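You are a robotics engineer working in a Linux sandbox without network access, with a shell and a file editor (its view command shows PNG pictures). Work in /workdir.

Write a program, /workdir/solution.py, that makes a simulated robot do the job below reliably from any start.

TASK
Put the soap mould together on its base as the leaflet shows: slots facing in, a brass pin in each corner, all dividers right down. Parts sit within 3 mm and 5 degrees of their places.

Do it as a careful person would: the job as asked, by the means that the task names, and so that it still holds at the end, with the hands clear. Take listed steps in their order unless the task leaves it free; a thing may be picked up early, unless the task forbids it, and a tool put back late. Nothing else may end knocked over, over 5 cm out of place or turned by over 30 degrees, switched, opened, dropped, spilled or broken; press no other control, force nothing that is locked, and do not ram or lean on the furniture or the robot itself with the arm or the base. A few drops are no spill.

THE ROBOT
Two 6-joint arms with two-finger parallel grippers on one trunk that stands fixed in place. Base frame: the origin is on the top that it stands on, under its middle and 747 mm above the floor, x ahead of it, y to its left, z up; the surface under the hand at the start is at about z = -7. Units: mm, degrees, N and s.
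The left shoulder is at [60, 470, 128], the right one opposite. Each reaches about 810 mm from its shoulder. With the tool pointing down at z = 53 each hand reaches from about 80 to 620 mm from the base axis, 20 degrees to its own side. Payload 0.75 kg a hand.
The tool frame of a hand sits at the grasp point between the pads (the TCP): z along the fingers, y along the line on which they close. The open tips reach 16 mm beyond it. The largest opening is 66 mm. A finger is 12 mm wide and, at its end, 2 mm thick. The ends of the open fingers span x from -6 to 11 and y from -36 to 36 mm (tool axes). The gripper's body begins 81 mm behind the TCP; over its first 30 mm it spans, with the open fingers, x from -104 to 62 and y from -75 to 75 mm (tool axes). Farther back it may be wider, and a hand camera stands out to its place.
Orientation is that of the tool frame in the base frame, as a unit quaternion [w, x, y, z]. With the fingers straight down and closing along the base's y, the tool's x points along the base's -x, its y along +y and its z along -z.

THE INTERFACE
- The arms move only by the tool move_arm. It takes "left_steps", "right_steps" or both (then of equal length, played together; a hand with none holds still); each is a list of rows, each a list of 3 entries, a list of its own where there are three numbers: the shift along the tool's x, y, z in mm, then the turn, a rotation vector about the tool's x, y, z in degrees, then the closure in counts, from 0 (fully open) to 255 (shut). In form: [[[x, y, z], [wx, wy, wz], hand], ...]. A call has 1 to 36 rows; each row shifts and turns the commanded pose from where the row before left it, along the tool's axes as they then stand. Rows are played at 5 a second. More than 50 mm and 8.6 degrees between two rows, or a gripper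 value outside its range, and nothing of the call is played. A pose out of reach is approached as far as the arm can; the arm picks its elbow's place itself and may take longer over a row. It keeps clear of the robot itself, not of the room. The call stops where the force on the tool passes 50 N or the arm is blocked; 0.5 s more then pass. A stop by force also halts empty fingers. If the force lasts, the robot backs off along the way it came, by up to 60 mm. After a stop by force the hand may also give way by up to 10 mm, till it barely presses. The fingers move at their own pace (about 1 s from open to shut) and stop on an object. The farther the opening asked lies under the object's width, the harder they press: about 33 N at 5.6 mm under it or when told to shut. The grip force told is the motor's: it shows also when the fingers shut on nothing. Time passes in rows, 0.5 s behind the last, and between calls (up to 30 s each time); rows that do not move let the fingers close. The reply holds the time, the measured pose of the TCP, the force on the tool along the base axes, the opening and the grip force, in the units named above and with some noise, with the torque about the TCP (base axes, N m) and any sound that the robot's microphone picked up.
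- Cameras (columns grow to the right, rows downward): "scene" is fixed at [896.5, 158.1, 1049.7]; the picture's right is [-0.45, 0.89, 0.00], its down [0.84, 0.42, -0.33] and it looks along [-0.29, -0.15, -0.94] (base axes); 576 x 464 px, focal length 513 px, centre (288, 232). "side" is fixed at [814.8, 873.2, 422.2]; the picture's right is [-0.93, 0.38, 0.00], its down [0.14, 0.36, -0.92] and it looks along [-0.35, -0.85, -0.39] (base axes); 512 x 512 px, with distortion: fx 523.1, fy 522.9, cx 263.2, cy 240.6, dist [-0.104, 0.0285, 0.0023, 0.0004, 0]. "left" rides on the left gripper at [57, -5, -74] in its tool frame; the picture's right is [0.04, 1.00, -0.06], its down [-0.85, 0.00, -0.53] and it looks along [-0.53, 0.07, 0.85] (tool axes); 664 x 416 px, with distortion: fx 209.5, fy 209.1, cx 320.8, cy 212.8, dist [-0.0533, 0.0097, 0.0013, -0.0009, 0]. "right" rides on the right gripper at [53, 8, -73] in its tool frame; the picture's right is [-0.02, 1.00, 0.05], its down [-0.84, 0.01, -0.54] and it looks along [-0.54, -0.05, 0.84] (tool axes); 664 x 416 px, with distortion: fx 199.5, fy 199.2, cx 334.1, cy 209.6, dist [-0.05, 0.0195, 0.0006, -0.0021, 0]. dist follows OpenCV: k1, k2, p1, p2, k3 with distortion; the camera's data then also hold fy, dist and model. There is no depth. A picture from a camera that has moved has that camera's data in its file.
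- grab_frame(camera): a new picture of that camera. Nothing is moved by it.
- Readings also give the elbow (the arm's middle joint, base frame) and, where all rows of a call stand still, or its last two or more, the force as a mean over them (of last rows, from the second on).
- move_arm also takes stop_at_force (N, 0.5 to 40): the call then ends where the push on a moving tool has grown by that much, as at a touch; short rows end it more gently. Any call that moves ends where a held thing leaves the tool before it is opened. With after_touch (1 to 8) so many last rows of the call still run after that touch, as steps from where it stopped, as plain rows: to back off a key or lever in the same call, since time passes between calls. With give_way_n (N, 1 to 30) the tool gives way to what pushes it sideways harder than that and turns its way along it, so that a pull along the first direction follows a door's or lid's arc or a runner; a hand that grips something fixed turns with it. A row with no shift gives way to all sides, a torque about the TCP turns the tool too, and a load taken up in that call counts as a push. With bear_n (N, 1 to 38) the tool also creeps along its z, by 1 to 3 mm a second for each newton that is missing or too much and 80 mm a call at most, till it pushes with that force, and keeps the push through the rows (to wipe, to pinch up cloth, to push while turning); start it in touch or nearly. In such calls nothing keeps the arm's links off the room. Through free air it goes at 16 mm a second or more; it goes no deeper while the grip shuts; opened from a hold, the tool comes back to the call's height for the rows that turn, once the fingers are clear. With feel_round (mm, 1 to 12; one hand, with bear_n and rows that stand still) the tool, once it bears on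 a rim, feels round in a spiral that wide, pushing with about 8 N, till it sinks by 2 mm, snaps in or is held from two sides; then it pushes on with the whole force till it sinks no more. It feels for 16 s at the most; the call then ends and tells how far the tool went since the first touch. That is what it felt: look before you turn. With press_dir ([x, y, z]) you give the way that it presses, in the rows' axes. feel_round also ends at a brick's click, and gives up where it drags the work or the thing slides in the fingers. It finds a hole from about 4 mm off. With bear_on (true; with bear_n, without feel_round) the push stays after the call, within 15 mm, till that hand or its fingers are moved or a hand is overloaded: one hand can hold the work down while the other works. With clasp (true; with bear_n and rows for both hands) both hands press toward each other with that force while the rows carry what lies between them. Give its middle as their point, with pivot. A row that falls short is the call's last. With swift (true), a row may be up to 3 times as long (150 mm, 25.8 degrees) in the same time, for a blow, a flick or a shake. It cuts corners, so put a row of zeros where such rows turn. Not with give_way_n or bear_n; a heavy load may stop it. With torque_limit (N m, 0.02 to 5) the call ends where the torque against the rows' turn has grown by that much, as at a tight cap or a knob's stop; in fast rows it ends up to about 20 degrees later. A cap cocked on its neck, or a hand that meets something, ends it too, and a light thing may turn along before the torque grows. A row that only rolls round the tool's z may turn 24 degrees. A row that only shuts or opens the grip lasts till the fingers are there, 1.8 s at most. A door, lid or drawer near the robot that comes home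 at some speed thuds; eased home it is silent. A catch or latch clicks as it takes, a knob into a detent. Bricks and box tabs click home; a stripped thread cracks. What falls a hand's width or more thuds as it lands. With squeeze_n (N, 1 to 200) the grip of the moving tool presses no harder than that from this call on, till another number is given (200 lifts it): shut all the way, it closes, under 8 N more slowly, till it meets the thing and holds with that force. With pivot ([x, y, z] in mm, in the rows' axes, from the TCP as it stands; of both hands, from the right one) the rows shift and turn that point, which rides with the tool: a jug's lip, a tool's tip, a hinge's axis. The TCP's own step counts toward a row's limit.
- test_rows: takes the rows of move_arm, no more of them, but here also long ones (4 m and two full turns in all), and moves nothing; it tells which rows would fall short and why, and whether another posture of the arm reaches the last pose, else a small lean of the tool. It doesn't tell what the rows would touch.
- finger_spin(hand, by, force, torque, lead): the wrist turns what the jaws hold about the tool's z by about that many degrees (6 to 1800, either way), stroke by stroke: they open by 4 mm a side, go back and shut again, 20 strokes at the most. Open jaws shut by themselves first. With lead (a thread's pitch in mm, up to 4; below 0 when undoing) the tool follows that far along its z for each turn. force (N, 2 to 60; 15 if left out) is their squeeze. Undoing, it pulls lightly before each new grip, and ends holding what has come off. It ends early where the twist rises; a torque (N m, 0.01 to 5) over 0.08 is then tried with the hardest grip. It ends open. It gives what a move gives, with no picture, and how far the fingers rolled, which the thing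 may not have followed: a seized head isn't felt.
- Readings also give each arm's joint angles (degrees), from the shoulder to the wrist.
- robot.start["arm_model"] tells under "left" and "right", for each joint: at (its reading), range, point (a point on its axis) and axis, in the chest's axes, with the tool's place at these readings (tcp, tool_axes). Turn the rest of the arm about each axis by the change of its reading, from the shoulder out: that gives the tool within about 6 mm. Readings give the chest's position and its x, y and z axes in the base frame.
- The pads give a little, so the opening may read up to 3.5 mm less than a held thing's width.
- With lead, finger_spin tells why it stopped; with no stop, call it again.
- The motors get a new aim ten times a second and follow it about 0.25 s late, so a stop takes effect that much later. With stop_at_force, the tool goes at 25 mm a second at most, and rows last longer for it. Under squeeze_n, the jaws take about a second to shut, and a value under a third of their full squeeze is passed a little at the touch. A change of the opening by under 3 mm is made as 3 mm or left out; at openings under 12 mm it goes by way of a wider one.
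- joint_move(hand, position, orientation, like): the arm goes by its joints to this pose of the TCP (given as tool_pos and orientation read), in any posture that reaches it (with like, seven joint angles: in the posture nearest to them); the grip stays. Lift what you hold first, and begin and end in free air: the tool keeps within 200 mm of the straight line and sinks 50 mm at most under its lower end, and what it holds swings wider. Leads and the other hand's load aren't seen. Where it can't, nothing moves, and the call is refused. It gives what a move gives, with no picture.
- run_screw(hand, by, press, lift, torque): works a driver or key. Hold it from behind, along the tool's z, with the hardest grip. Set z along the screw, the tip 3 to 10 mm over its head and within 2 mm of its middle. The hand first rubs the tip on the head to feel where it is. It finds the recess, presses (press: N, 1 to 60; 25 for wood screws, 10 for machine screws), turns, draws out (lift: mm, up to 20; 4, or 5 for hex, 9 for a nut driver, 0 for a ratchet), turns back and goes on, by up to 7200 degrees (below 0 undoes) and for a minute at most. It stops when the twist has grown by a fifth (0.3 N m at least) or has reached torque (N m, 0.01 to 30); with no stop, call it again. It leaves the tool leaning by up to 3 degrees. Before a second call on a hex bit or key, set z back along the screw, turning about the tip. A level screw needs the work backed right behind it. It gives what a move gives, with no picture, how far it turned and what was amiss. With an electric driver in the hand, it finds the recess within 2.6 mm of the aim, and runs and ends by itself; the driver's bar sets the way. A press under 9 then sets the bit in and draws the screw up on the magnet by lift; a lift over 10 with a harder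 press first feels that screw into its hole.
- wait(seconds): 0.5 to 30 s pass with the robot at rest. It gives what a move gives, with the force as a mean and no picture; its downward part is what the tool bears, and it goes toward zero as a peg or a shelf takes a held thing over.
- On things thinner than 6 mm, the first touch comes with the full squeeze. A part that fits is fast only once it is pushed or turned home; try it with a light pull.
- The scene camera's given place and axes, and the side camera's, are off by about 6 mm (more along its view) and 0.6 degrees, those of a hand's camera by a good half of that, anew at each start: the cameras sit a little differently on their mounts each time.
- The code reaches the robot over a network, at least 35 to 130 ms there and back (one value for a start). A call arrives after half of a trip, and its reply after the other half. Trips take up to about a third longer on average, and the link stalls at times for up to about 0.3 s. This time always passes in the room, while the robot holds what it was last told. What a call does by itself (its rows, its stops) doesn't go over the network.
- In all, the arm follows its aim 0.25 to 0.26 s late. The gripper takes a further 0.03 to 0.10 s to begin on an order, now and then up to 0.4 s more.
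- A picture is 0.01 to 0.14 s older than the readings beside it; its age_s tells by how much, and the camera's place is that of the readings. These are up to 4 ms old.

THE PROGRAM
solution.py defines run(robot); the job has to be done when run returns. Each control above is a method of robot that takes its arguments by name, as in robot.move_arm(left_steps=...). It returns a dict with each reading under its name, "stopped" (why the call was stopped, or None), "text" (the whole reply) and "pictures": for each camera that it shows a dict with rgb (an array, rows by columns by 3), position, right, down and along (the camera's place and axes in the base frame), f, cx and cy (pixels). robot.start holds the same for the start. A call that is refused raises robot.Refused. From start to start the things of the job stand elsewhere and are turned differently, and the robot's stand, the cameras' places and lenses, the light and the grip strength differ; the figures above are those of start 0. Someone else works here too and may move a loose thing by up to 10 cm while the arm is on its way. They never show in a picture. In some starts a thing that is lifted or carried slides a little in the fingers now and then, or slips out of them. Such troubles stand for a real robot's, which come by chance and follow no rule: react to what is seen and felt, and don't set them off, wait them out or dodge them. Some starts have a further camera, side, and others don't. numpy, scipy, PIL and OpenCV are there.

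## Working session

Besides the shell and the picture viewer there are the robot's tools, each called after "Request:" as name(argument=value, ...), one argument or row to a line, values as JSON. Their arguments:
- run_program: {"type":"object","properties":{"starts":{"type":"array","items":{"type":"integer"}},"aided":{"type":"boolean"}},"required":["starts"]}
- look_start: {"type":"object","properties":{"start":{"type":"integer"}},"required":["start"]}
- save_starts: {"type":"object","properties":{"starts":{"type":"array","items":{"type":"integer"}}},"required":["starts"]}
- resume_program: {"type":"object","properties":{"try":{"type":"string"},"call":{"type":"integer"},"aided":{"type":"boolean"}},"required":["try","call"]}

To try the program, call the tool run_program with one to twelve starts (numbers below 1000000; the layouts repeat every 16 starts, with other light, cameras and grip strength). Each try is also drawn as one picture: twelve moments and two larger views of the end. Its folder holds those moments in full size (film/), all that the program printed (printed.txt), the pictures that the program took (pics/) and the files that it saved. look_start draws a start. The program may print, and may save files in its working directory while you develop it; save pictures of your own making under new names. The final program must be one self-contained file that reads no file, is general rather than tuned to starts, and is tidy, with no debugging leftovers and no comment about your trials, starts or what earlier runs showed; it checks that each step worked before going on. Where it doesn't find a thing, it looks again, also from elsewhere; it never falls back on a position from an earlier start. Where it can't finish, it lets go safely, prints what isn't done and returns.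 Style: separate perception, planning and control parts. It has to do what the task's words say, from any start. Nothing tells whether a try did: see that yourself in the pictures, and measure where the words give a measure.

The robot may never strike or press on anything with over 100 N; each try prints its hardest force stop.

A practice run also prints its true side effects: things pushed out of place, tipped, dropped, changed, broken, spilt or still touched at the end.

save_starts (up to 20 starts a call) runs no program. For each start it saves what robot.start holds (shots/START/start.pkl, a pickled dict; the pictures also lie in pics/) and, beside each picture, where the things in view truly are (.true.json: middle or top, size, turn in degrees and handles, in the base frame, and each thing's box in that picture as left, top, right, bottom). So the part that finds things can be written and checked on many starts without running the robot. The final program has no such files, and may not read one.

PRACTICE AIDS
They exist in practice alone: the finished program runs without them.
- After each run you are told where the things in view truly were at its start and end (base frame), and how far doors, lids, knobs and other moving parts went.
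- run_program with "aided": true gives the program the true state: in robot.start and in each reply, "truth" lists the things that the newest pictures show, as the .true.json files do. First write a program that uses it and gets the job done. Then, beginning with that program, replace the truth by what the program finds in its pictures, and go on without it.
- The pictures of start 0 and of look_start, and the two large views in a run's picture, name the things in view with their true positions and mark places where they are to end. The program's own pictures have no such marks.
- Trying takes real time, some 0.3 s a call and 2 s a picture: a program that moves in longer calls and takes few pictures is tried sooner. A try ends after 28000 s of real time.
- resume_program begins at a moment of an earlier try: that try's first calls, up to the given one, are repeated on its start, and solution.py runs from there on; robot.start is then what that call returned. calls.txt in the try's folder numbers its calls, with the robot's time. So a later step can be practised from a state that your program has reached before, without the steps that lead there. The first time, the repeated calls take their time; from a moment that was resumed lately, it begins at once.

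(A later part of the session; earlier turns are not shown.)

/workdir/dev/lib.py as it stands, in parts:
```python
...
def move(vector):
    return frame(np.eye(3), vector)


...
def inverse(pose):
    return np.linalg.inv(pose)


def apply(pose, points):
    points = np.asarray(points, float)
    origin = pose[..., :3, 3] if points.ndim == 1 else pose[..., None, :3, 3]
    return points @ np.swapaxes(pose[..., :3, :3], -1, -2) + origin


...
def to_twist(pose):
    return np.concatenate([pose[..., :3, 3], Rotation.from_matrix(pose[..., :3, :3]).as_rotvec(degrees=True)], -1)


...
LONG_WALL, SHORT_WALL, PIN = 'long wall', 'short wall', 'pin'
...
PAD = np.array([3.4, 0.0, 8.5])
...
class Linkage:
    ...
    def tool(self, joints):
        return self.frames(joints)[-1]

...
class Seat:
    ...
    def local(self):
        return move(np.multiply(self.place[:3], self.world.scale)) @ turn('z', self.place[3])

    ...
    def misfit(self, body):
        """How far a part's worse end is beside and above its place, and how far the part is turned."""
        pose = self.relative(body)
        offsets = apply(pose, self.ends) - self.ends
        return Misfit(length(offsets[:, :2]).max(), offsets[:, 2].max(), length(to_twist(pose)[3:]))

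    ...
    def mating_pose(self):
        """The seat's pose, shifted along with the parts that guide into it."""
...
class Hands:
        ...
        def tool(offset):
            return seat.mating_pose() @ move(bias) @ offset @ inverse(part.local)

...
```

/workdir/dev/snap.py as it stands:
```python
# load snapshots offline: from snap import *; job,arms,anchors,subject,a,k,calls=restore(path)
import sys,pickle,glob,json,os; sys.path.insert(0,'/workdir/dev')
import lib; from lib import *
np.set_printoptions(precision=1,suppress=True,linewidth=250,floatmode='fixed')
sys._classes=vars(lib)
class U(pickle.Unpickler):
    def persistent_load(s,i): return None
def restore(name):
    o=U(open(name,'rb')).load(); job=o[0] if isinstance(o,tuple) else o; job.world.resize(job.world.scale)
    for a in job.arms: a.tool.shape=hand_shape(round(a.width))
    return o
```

View /workdir/v/a.png

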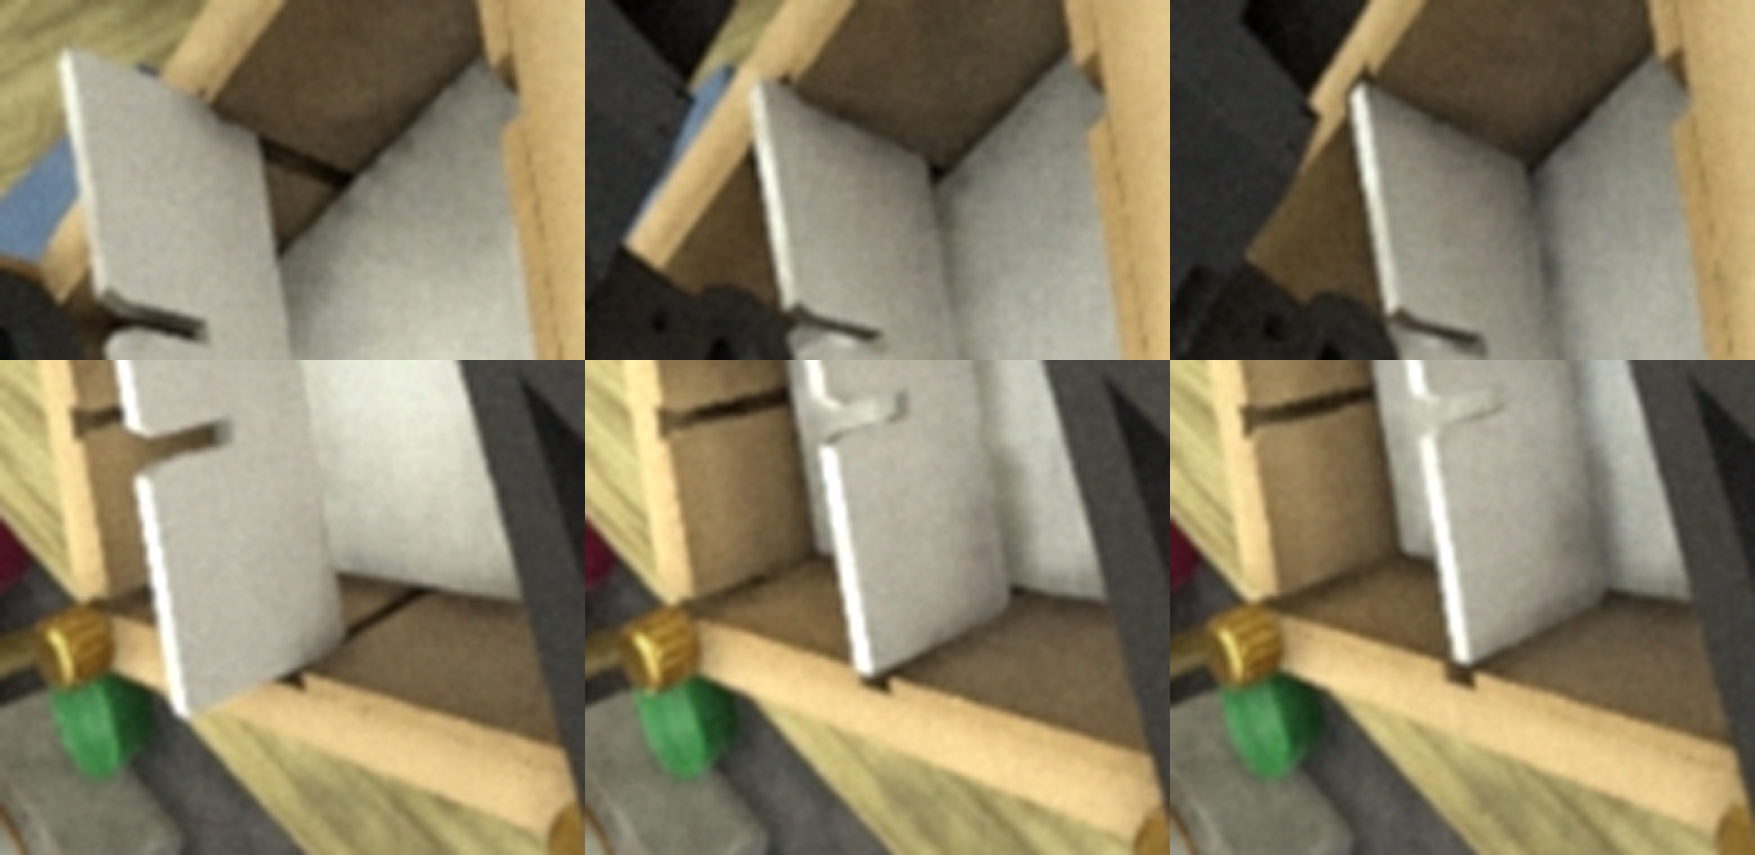

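```bash
cd /workdir && grep -n -A16 "INSERT.*long divider" runs/016_start19/log.txt | cut -c1-150; grep -c "INSERT.*divider" runs/01[56]_*/log.txt
```

```text
209: 481   884  INSERT left seat(long divider 0,0)
210- 483   896   POST_WATCHER left seat(long divider 0,0)
211- 484   902     dist [176, 185] q [-56.7 27.8 78.4 23.8 52.8 129.1]
212- 486   902   o097 ev 0.56 0.66 d [0.0 0.1 2.2 -0.8 -0.0 -0.4] r 1 1 rel [0.6 -0.9 48.7 -0.6 0.3 -0.2]
213- 492   906   o098 ev 0.60 0.65 d [-0.2 0.1 -0.0 0.1 0.2 0.2] r 1 1 rel [-1.3 -0.8 46.1 0.2 1.7 0.0]
214- 498   913   o099 ev 0.69 0.68 d [0.0 -0.0 -0.4 0.1 -0.1 0.3] r 1 1 rel [1.9 -0.7 29.1 0.2 -0.0 0.1]
215- 502   917   o100 ev 0.76 0.68 d [-0.3 -0.4 0.5 0.3 -0.1 -0.4] r 1 1 rel [1.4 -0.7 0.7 0.4 -0.3 -0.0]
216- 503   921   press -3.00 moved [-0.1 0.2 0.0]
217- 505   921   o101 ev 0.76 0.68 d [0.2 0.1 -0.2 -0.3 0.0 -0.1] r 1 1 rel [1.4 -0.5 0.5 0.3 -0.3 -0.1]
218- 509   925   o102 ev 0.80 0.68 d [-0.2 -0.0 0.3 -0.6 -0.1 -0.1] r 1 1 rel [1.2 -0.7 0.8 -0.2 -0.4 -0.2]
219- 510   930 FETCH cross divider
220- 510   930  PICK cost 0.0
221- 510   930   PICK left cross divider@[444.2 320.2 30.5] g(pad[0.0 0.0 45.2] z[0.0 0.0 -1.0] x[-1.0 0.0 -0.0] w3.8)
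222- 512   936    o103 ev 0.83 0.78 d [-0.0 0.0 -0.1 0.2 0.1 0.0] r 1
223- 517   941    o104 ev 0.83 0.79 d [-0.0 -0.1 0.0 -0.1 0.1 -0.0] r 1
224- 519   944    TAKE cross divider@[444.1 320.2 30.4] g(pad[0.0 0.0 45.2] z[0.0 0.0 -1.0] x[-1.0 0.0 -0.0] w3.8)
225- 520   946      width 3.20 inhand [0.1 0.0 -0.9 0.0 0.1 0.0]
runs/015_start16/log.txt:0
runs/015_start18/log.txt:0
runs/015_start20/log.txt:0
runs/015_start23/log.txt:0
runs/016_start16/log.txt:0
runs/016_start17/log.txt:0
runs/016_start18/log.txt:0
runs/016_start19/log.txt:7
runs/016_start20/log.txt:0
runs/016_start21/log.txt:1
runs/016_start23/log.txt:0
runs/016_start25/log.txt:0
runs/016_start26/log.txt:0
runs/016_start27/log.txt:0
```

```bash
cd /workdir && python -c "
import cv2,numpy as np
im=np.hstack([cv2.imread(f'runs/016_start19/o100.jpg')[:,1328+300:-150],cv2.imread(f'runs/016_start21/o112.jpg')[:,1328+300:-150]]); cv2.imwrite('v/a.png',im)"; sed -n 226,330p runs/016_start19/log.txt | grep -v "PICK\|FETCH\|TAKE\|width\|DELIVER\|POST" | cut -c1-130
```

```text
 522   948    o105 ev 0.88 0.92 d [-0.0 -0.1 0.1 0.2 -0.2 -0.1] r 1
 522   948  INSERT left seat(cross divider -68,0)
 524   961     dist [185, 224] q [-50.5 43.1 42.1 -0.3 94.7 -123.9]
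 526   961   o106 ev 0.69 0.68 d [0.3 0.1 0.6 1.0 -0.2 0.2] r 1 1 rel [-2.5 -1.2 51.8 -1.3 -0.1 -0.4]
 529   963   o107 ev 0.66 0.73 d [-0.0 0.1 0.1 0.1 -0.0 -0.0] r 1 1 rel [-2.3 0.5 45.2 -0.0 3.1 -0.4]
 535   970   o108 ev 0.68 0.71 d [-0.2 -0.1 -0.2 -0.2 0.1 0.0] r 0 1 rel [-0.1 0.4 26.4 0.3 0.1 -0.4]
 539   974   o109 ev 0.79 0.68 d [-0.0 -0.1 0.0 -0.3 -0.0 0.2] r 0 1 rel [0.2 -0.1 1.4 -0.5 -0.1 -0.2]
 540   978   press -3.00 moved [-0.2 0.1 -0.1]
 542   978   o110 ev 0.76 0.67 d [0.1 0.0 0.1 -0.2 -0.0 -0.1] r 1 0 rel [0.4 0.4 1.0 -0.6 -0.4 -0.3]
 546   981   o111 ev 0.90 0.74 d [-0.1 -0.6 0.1 -0.3 0.0 0.2] r 1 0 rel [0.2 -0.3 1.1 -0.9 -0.4 -0.1]
 549   993    o112 ev 0.97 0.77 d [-0.3 -0.2 0.0 0.0 -0.2 0.3] r 0
 551   995    o113 ev 0.97 0.77 d [-0.0 0.1 -0.0 -0.0 0.1 -0.1] r 0
 557  1002    o114 ev 0.47 0.57 d [-0.3 -0.1 -0.3 0.1 0.6 -0.1] r 0
 557  1002  INSERT left seat(cross divider -23,0)
 559  1015     dist [174, 225] q [-42.1 43.3 44.6 -8.5 87.9 -115.2]
 561  1015   o115 ev 0.64 0.69 d [0.1 0.4 0.4 0.5 -0.2 0.0] r 1 1 rel [-1.5 0.5 55.9 -0.9 -0.4 -0.3]
 567  1020   o116 ev 0.75 0.65 d [0.2 -0.3 -0.1 -0.6 -0.1 -0.0] r 1 1 rel [-2.2 0.6 47.0 0.5 2.8 -0.1]
 573  1026   o117 ev 0.79 0.64 d [0.2 0.2 -0.2 0.2 0.1 0.5] r 1 1 rel [-2.1 2.1 45.1 -0.2 3.1 -0.7]
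 578  1029   o118 ev 0.79 0.66 d [-0.3 -0.2 0.2 -0.3 -0.0 -0.2] r 1 1 rel [-3.4 -0.3 45.8 0.3 3.1 -0.3]
 584  1036   o119 ev 0.76 0.67 d [0.2 0.3 -0.2 0.3 0.1 0.1] r 1 1 rel [-0.8 0.6 27.3 -0.5 0.3 -0.5]
 588  1040   o120 ev 0.76 0.63 d [0.4 -0.1 -0.1 -0.2 -0.1 -0.1] r 1 1 rel [-0.8 0.1 1.8 -0.2 0.1 -0.4]
 589  1045   press -3.00 moved [-0.2 -0.0 -0.1]
 591  1045   o121 ev 0.81 0.63 d [0.1 -0.1 -0.3 -0.1 -0.1 -0.0] r 1 1 rel [-0.7 0.2 1.4 -0.2 -0.0 -0.5]
 595  1048   o122 ev 0.89 0.68 d [-0.0 0.1 -0.0 -0.1 -0.2 0.2] r 1 1 rel [-0.6 0.2 1.4 -0.3 -0.2 -0.2]
 598  1059    o123 ev 1.00 0.82 d [0.1 0.1 0.2 -0.2 -0.2 -0.1] r 1
 603  1064    o124 ev 0.97 0.86 d [0.1 -0.1 0.0 -0.0 0.1 -0.0] r 1
 611  1074    o125 ev 0.60 0.66 d [-0.0 -0.1 -0.0 -0.1 -0.0 -0.1] r 1
 611  1074  INSERT left seat(cross divider 23,0)
 614  1088     dist [186, 231] q [-33.9 47.5 41.3 -28.8 82.1 -104.9]
 616  1088   o126 ev 0.64 0.76 d [0.4 0.3 0.6 0.0 -0.6 -0.2] r 1 1 rel [-1.6 0.9 59.7 -1.0 -0.7 -0.2]
 622  1094   o127 ev 0.64 0.74 d [-0.4 -0.0 -0.0 -0.2 -0.0 -0.1] r 1 1 rel [-2.8 -0.2 43.4 0.2 2.9 -0.1]
 626  1096   o128 ev 0.75 0.75 d [-0.0 -0.1 -0.0 0.1 0.2 0.1] r 1 1 rel [-2.9 0.0 45.4 -0.2 3.4 -0.0]
 632  1103   o129 ev 0.76 0.76 d [0.1 0.5 -0.7 0.5 -0.4 -0.2] r 1 1 rel [-0.7 0.4 28.4 -0.4 -0.2 0.2]
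 636  1108   o130 ev 0.61 0.70 d [0.1 -0.5 -0.4 0.1 -0.1 -0.0] r 1 1 rel [-0.5 -0.2 2.2 0.1 0.4 0.0]
 637  1112   press -3.00 moved [-0.4 1.0 -0.1]
 639  1112   o131 ev 0.67 0.73 d [0.0 0.2 -0.0 -0.7 -0.2 -0.2] r 1 1 rel [0.2 0.6 2.1 -0.3 0.2 -0.0]
 640  1117   press -6.00 moved [1.0 0.6 -0.1]
 642  1117   o132 ev 0.64 0.68 d [-0.0 -0.2 -0.5 0.1 -0.5 -0.1] r 1 1 rel [1.1 -0.2 1.7 0.1 -0.1 0.1]
 646  1120   o133 ev 0.74 0.74 d [-0.8 0.4 -0.5 -0.1 -0.2 -0.3] r 1 1 rel [0.4 0.1 1.2 -0.0 -0.4 -0.1]
 650  1136    o134 ev 0.92 0.86 d [-0.0 -1.0 0.0 0.5 -0.3 0.2] r 1
 652  1137    o135 ev 0.91 0.84 d [-0.1 -0.1 -0.0 0.1 -0.0 -0.0] r 1
 658  1145    o136 ev 0.17 0.27 d [1.2 -0.2 -0.3 -0.0 -3.7 -0.3] r 2
 658  1145  HAND_OVER left right [450.0 0.0 132.9]/100/0 g(pad[-35.8 0.0 29.2] z[0.6 0.0 -0.8] x[0.8 -0.0 0.6] w3.8)
 663  1160   o137 ev 0.44 0.56 d [-1.2 0.2 0.5 0.5 1.4 0.3] r 1 1
 668  1164   o138 ev 0.55 0.61 d [0.0 -0.0 0.1 -0.0 2.3 0.3] r 1 1
 674  1176   o139 ev 0.67 0.76 d [0.1 -0.2 -0.3 -0.6 0.5 -0.1] r 1
 674  1176  INSERT right seat(cross divider 68,0)
 676  1184     dist [174, 178] q [36.7 38.5 63.2 31.0 49.4 128.8]
 678  1184   o140 ev 0.46 0.80 d [-0.4 -0.4 1.5 -0.2 -0.2 0.2] r 0 1 rel [1.3 0.2 51.4 -0.0 0.0 -0.5]
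 682  1187   o141 ev 0.46 0.79 d [-0.1 0.0 -0.2 -0.0 -0.1 -0.0] r 0 1 rel [-2.9 0.2 46.4 -0.2 3.2 -0.1]
 688  1194   o142 ev 0.38 0.79 d [0.3 0.0 -0.2 0.0 0.3 0.1] r 1 1 rel [-0.1 -0.0 28.3 0.2 -0.3 -0.6]
 692  1200   o143 ev 0.58 0.78 d [-0.1 -0.1 0.2 -0.2 0.2 0.1] r 1 1 rel [0.5 0.4 3.6 -0.3 -0.3 0.0]
 693  1204   press -3.00 moved [0.1 0.0 0.0]
 695  1204   o144 ev 0.56 0.77 d [0.1 -0.0 -0.1 -0.0 -0.0 0.0] r 1 1 rel [0.6 0.3 3.7 -0.4 -0.4 0.1]
 696  1208   press -6.00 moved [-0.0 -0.0 -0.1]
 698  1208   o145 ev 0.56 0.78 d [0.0 0.0 -0.0 0.0 0.0 0.0] r 1 1 rel [0.6 0.2 3.6 -0.4 -0.4 0.0]
 699  1213   press -12.00 moved [-0.1 0.0 0.0]
 701  1213   o146 ev 0.58 0.77 d [-0.1 -0.0 0.1 -0.0 0.1 -0.1] r 1 1 rel [0.4 0.4 3.5 -0.4 -0.1 0.1]
 704  1215   o147 ev 0.43 0.77 d [-0.4 -0.3 0.5 0.1 -0.0 0.2] r 0 1 rel [-0.1 -0.4 48.2 0.2 0.2 -0.1]
 708  1218   o148 ev 0.36 0.76 d [0.3 0.0 0.3 -0.1 0.1 -0.2] r 0 1 rel [1.9 0.4 46.1 -0.0 -3.4 -0.2]
 714  1226   o149 ev 0.43 0.77 d [0.0 -0.2 -0.6 0.3 -0.1 0.5] r 1 1 rel [0.2 -0.1 30.7 0.4 -0.2 -0.5]
 718  1232   o150 ev 0.58 0.78 d [-0.1 -0.3 0.2 -0.4 -0.1 0.2] r 1 1 rel [0.5 0.2 4.5 -0.5 -0.8 -0.3]
 719  1236   press -3.00 moved [0.3 0.1 -0.1]
 721  1236   o151 ev 0.67 0.78 d [0.0 -0.0 0.0 -0.1 0.0 0.0] r 1 1 rel [0.6 -0.2 4.6 -0.7 -1.0 -0.4]
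 722  1240   press -6.00 moved [-0.1 -0.1 0.2]
 724  1240   o152 ev 0.69 0.78 d [-0.0 0.0 -0.0 -0.0 0.1 0.1] r 1 1 rel [0.5 -0.4 5.0 -0.7 -1.2 -0.5]
 725  1245   press -12.00 moved [0.1 0.2 -0.2]
 727  1245   o153 ev 0.67 0.77 d [0.0 0.0 -0.0 0.0 0.0 0.0] r 1 1 rel [0.7 -0.4 4.8 -0.7 -1.2 -0.6]
 730  1247   o154 ev 0.42 0.79 d [-0.4 -0.3 0.5 0.0 0.0 0.2] r 0 1 rel [-0.1 -1.8 48.2 -0.3 -0.8 -0.7]
 734  1252   o155 ev 0.42 0.78 d [0.0 -0.0 0.0 -0.0 -0.1 0.0] r 0 1 rel [-4.6 1.0 45.7 0.1 3.4 -0.4]
 740  1258   o156 ev 0.44 0.78 d [0.3 -0.0 -0.2 0.0 0.4 0.2] r 1 1 rel [-1.6 0.3 28.5 0.1 -0.4 -0.9]
 744  1263   o157 ev 0.64 0.78 d [-0.1 -0.1 0.0 -0.2 0.2 0.2] r 1 1 rel [0.5 0.5 4.2 -0.5 -0.6 -0.1]
 745  1267   press -3.00 moved [0.1 0.2 -0.2]
 747  1267   o158 ev 0.53 0.77 d [0.0 -0.0 -0.0 -0.1 0.0 0.1] r 1 1 rel [0.7 0.3 4.2 -0.6 -0.8 -0.2]
 748  1271   press -6.00 moved [0.1 0.1 -0.0]
 750  1271   o159 ev 0.52 0.77 d [0.0 0.0 -0.0 0.0 0.0 0.0] r 1 1 rel [0.7 0.2 4.2 -0.7 -0.8 -0.3]
 751  1276   press -12.00 moved [-0.0 0.1 0.0]
 753  1276   o160 ev 0.59 0.77 d [-0.0 0.0 -0.1 -0.0 0.1 0.1] r 1 1 rel [0.6 0.1 4.1 -0.7 -0.8 -0.3]
 756  1278   o161 ev 0.45 0.77 d [-0.4 -0.3 0.4 -0.0 -0.0 0.2] r 1 1 rel [0.5 0.6 48.3 -0.4 -0.4 -0.2]
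```

View /workdir/v/a.png

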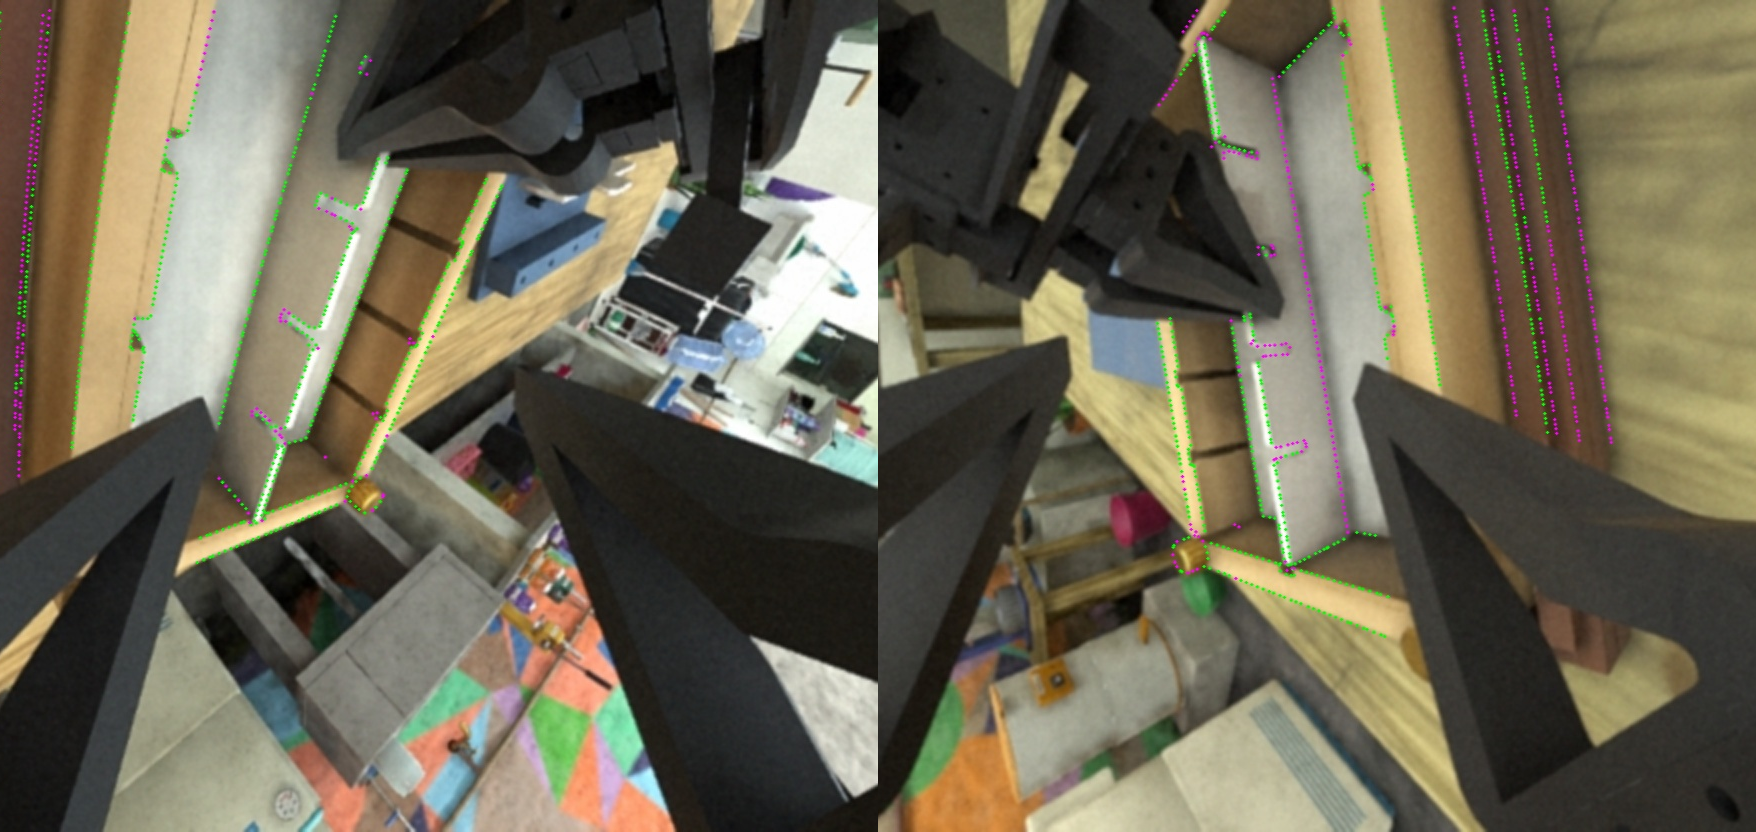

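```bash
cd /workdir
ls shots/3/pics; head -c 1500 shots/3/pics/000_scene.true.json; echo; cat runs/016_start21/printed.txt
```

```text
000_left.json
000_left.png
000_left.true.json
000_right.json
000_right.png
000_right.true.json
000_scene.json
000_scene.png
000_scene.true.json
000_side.json
000_side.png
000_side.true.json
{"time_s": 0.0, "things": [{"name": "soap mould base", "centre": [499.0, 31.0, 10.0], "size": [283.0, 188.0, 38.0], "yaw": 158.0, "tilt": 0, "foot_top_z": [-9.0, 29.0], "box": [282, 171, 409, 309]}, {"name": "long mould wall", "centre": [496.0, -335.0, 24.0], "size": [243.0, 15.0, 43.0], "yaw": -5.0, "tilt": 0, "foot_top_z": [3.0, 46.0], "box": [179, 165, 215, 261]}, {"name": "short mould wall", "centre": [507.0, -200.0, 24.0], "size": [155.0, 15.0, 43.0], "yaw": -5.0, "tilt": 0, "foot_top_z": [3.0, 46.0], "box": [239, 191, 262, 255]}, {"name": "long mould wall", "centre": [500.0, -290.0, 24.0], "size": [243.0, 15.0, 43.0], "yaw": -5.0, "tilt": 0, "foot_top_z": [3.0, 46.0], "box": [198, 169, 232, 266]}, {"name": "short mould wall", "centre": [511.0, -154.0, 24.0], "size": [155.0, 15.0, 43.0], "yaw": -5.0, "tilt": 0, "foot_top_z": [3.0, 46.0], "box": [258, 196, 280, 260]}, {"name": "long divider", "centre": [504.0, -245.0, 22.0], "size": [219.0, 4.0, 39.0], "yaw": -5.0, "tilt": 0, "foot_top_z": [3.0, 41.0], "box": [219, 176, 246, 265]}, {"name": "cross divider", "centre": [331.0, 296.0, 31.0], "size": [131.0, 4.0, 56.0], "yaw": 120.0, "tilt": 0, "foot_top_z": [3.0, 58.0], "box": [437, 177, 490, 201]}, {"name": "brass corner pin", "centre": [581.0, 269.0, -3.0], "size": [17.0, 17.0, 67.0], "yaw": 53.0, "tilt": 84, "foot_top_z": [-17.0, 11.0], "box": [431, 276, 444, 302]}, {"name": "cross divider", "centre": [370.0, 313.0, 31.0], "size": [131.0, 4.0, 56.0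], "yaw": 100.0, "tilt":
the pin is not where it was
the pin is not where it was
the pin is not where it was
the long divider or the mould is not where it should be
```

```bash
cd /workdir/dev && export OMP_NUM_THREADS=1 OPENBLAS_NUM_THREADS=1 && cat > t1.py <<'E'
from snap import *
for st,rng in ((20,range(56,70)),(16,range(63,70))):
  for n in rng:
    job,arms,anchors,subject,a,k,calls=restore(f'../runs/016_start{st}/s{n:03d}.pkl')
    w=job.world; arm=arms[0]; p=arm.load; seat=min([s for s in w.seats if s.kind==PIN],key=lambda s:s.misfit(p).beside); I=inverse(seat.pose)
    print(n,round(w.scale,3),'w',arm.width,'pad',apply(I@arm.tool.pose,PAD),'tip',(I@p.pose)[:3,3],'mate',(I@seat.mating_pose())[:2,3],'tx',(I@arm.tool.pose)[:3,0],'ingrip',to_twist(inverse(move(PAD))@p.local@arm.grasp.poses@move(PAD)))
E
python t1.py
```

```text
56 1.038 w 17.2 pad [  2.0  -0.4 130.9] tip [ 0.1 -1.5 63.8] mate [-0.1 -2.0] tx [ 1.0 -0.0  0.2] ingrip [-2.0  1.1  0.1 -2.6 -0.8 -0.2]
57 1.038 w 16.9 pad [  5.1  -0.3 122.9] tip [ 4.6 -0.6 55.7] mate [-0.1 -2.0] tx [ 1.0 -0.0  0.2] ingrip [-2.2  1.1  0.1 -2.8 -0.5 -0.2]
58 1.038 w 16.9 pad [  3.9   0.4 137.4] tip [ 0.7  0.9 70.6] mate [ 0.6 -2.0] tx [ 1.0 -0.0  0.2] ingrip [-1.6  0.8 -0.1 -2.3 -3.0 -0.2]
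59 1.038 w 16.9 pad [ -0.4  -2.6 131.4] tip [-2.3 -3.6 64.3] mate [-0.0 -1.9] tx [ 1.0 -0.0  0.2] ingrip [-1.7  0.8  0.2 -1.8 -3.0 -0.2]
60 1.038 w 16.9 pad [  0.6  -3.1 129.6] tip [-0.6 -3.9 63.4] mate [ 0.0 -1.9] tx [ 1.0 -0.0  0.2] ingrip [-1.0  0.8 -0.7 -2.0 -3.8 -0.2]
61 1.038 w 16.9 pad [  0.6  -2.4 129.2] tip [-0.6 -3.3 63.2] mate [ 0.0 -1.9] tx [ 1.0 -0.0  0.2] ingrip [-0.9  0.8 -0.8 -2.2 -4.4 -0.2]
62 1.038 w 16.9 pad [  3.9  -2.6 122.7] tip [ 4.2 -2.7 56.1] mate [-0.1 -1.9] tx [ 1.0 -0.0  0.3] ingrip [-1.3  0.8 -0.3 -2.4 -3.7 -0.2]
63 1.038 w 16.9 pad [  1.6  -2.6 135.8] tip [-1.0 -2.9 70.0] mate [ 0.7 -1.9] tx [ 1.0 -0.0  0.3] ingrip [-0.4  0.8 -0.9 -2.6 -6.8 -0.2]
64 1.038 w 16.9 pad [ -0.8  -1.4 129.1] tip [-1.3 -2.1 62.9] mate [-0.0 -1.8] tx [ 1.0 -0.0  0.3] ingrip [-0.5  0.9 -0.5 -2.3 -7.2 -0.2]
65 1.038 w 16.9 pad [  2.3  -2.0 122.7] tip [ 2.8 -2.5 56.5] mate [-0.1 -1.8] tx [ 0.9 -0.0  0.3] ingrip [-0.5  0.9 -0.6 -2.3 -7.4 -0.2]
66 1.038 w 16.9 pad [  0.8  -1.6 136.5] tip [-0.4 -2.3 70.7] mate [ 0.8 -1.8] tx [ 1.0 -0.0  0.3] ingrip [-0.1  0.8 -0.8 -2.5 -8.7 -0.2]
67 1.038 w 16.9 pad [ -0.9  -1.0 130.2] tip [-1.3 -2.0 63.3] mate [ 0.0 -1.8] tx [ 0.9 -0.0  0.3] ingrip [-0.4  0.9  0.3 -2.8 -9.6 -0.3]
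68 1.038 w 16.9 pad [  1.1  -1.6 122.6] tip [ 2.3 -2.2 56.4] mate [-0.1 -1.8] tx [ 0.9 -0.0  0.4] ingrip [-0.1  0.8 -0.5 -2.8 -9.5 -0.2]
69 1.038 w 16.9 pad [  0.9  -3.3 135.5] tip [ 0.5 -3.9 69.9] mate [ 0.6 -1.8] tx [ 0.9 -0.0  0.3] ingrip [  0.3   0.7  -0.9  -2.7 -10.9  -0.2]
63 1.07 w 18.0 pad [ -0.5   1.5 133.4] tip [-1.1 -0.1 64.1] mate [-1.0 -0.1] tx [ 0.3  0.9 -0.4] ingrip [-1.4 -0.0  1.2 23.8  3.1 65.4]
64 1.07 w 18.0 pad [ -1.8  -0.5 128.7] tip [-2.8 -3.4 59.6] mate [-1.0 -0.1] tx [ 0.3  0.9 -0.4] ingrip [-1.0  0.2  0.9 23.6  2.3 65.4]
65 1.07 w 18.0 pad [ -2.5  -0.8 131.4] tip [-3.0 -1.8 62.3] mate [-2.2 -0.5] tx [ 0.3  0.9 -0.4] ingrip [-0.7  0.5  0.8 24.4  2.4 65.1]
66 1.07 w 18.0 pad [ -0.4   3.0 131.2] tip [-0.0  2.6 62.2] mate [-1.2 -0.6] tx [ 0.3  0.9 -0.4] ingrip [-0.6  0.6  0.6 24.1  1.5 65.2]
67 1.07 w 18.0 pad [ -0.0   2.7 133.5] tip [-0.2  1.3 64.4] mate [-1.0 -0.7] tx [ 0.3  0.9 -0.4] ingrip [-0.9  0.5  0.9 24.5  2.4 64.9]
68 1.07 w 18.0 pad [ -1.5   2.3 119.2] tip [-1.4  1.1 50.1] mate [-1.0 -0.7] tx [ 0.3  0.9 -0.4] ingrip [-0.9  0.5  1.0 24.6  2.8 64.8]
69 1.07 w 18.0 pad [ -4.4  -3.4 103.4] tip [-4.6 -5.1 34.3] mate [-3.4 -0.8] tx [ 0.3  0.8 -0.5] ingrip [-1.2  0.4  1.2 27.9  6.9 63.5]
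```

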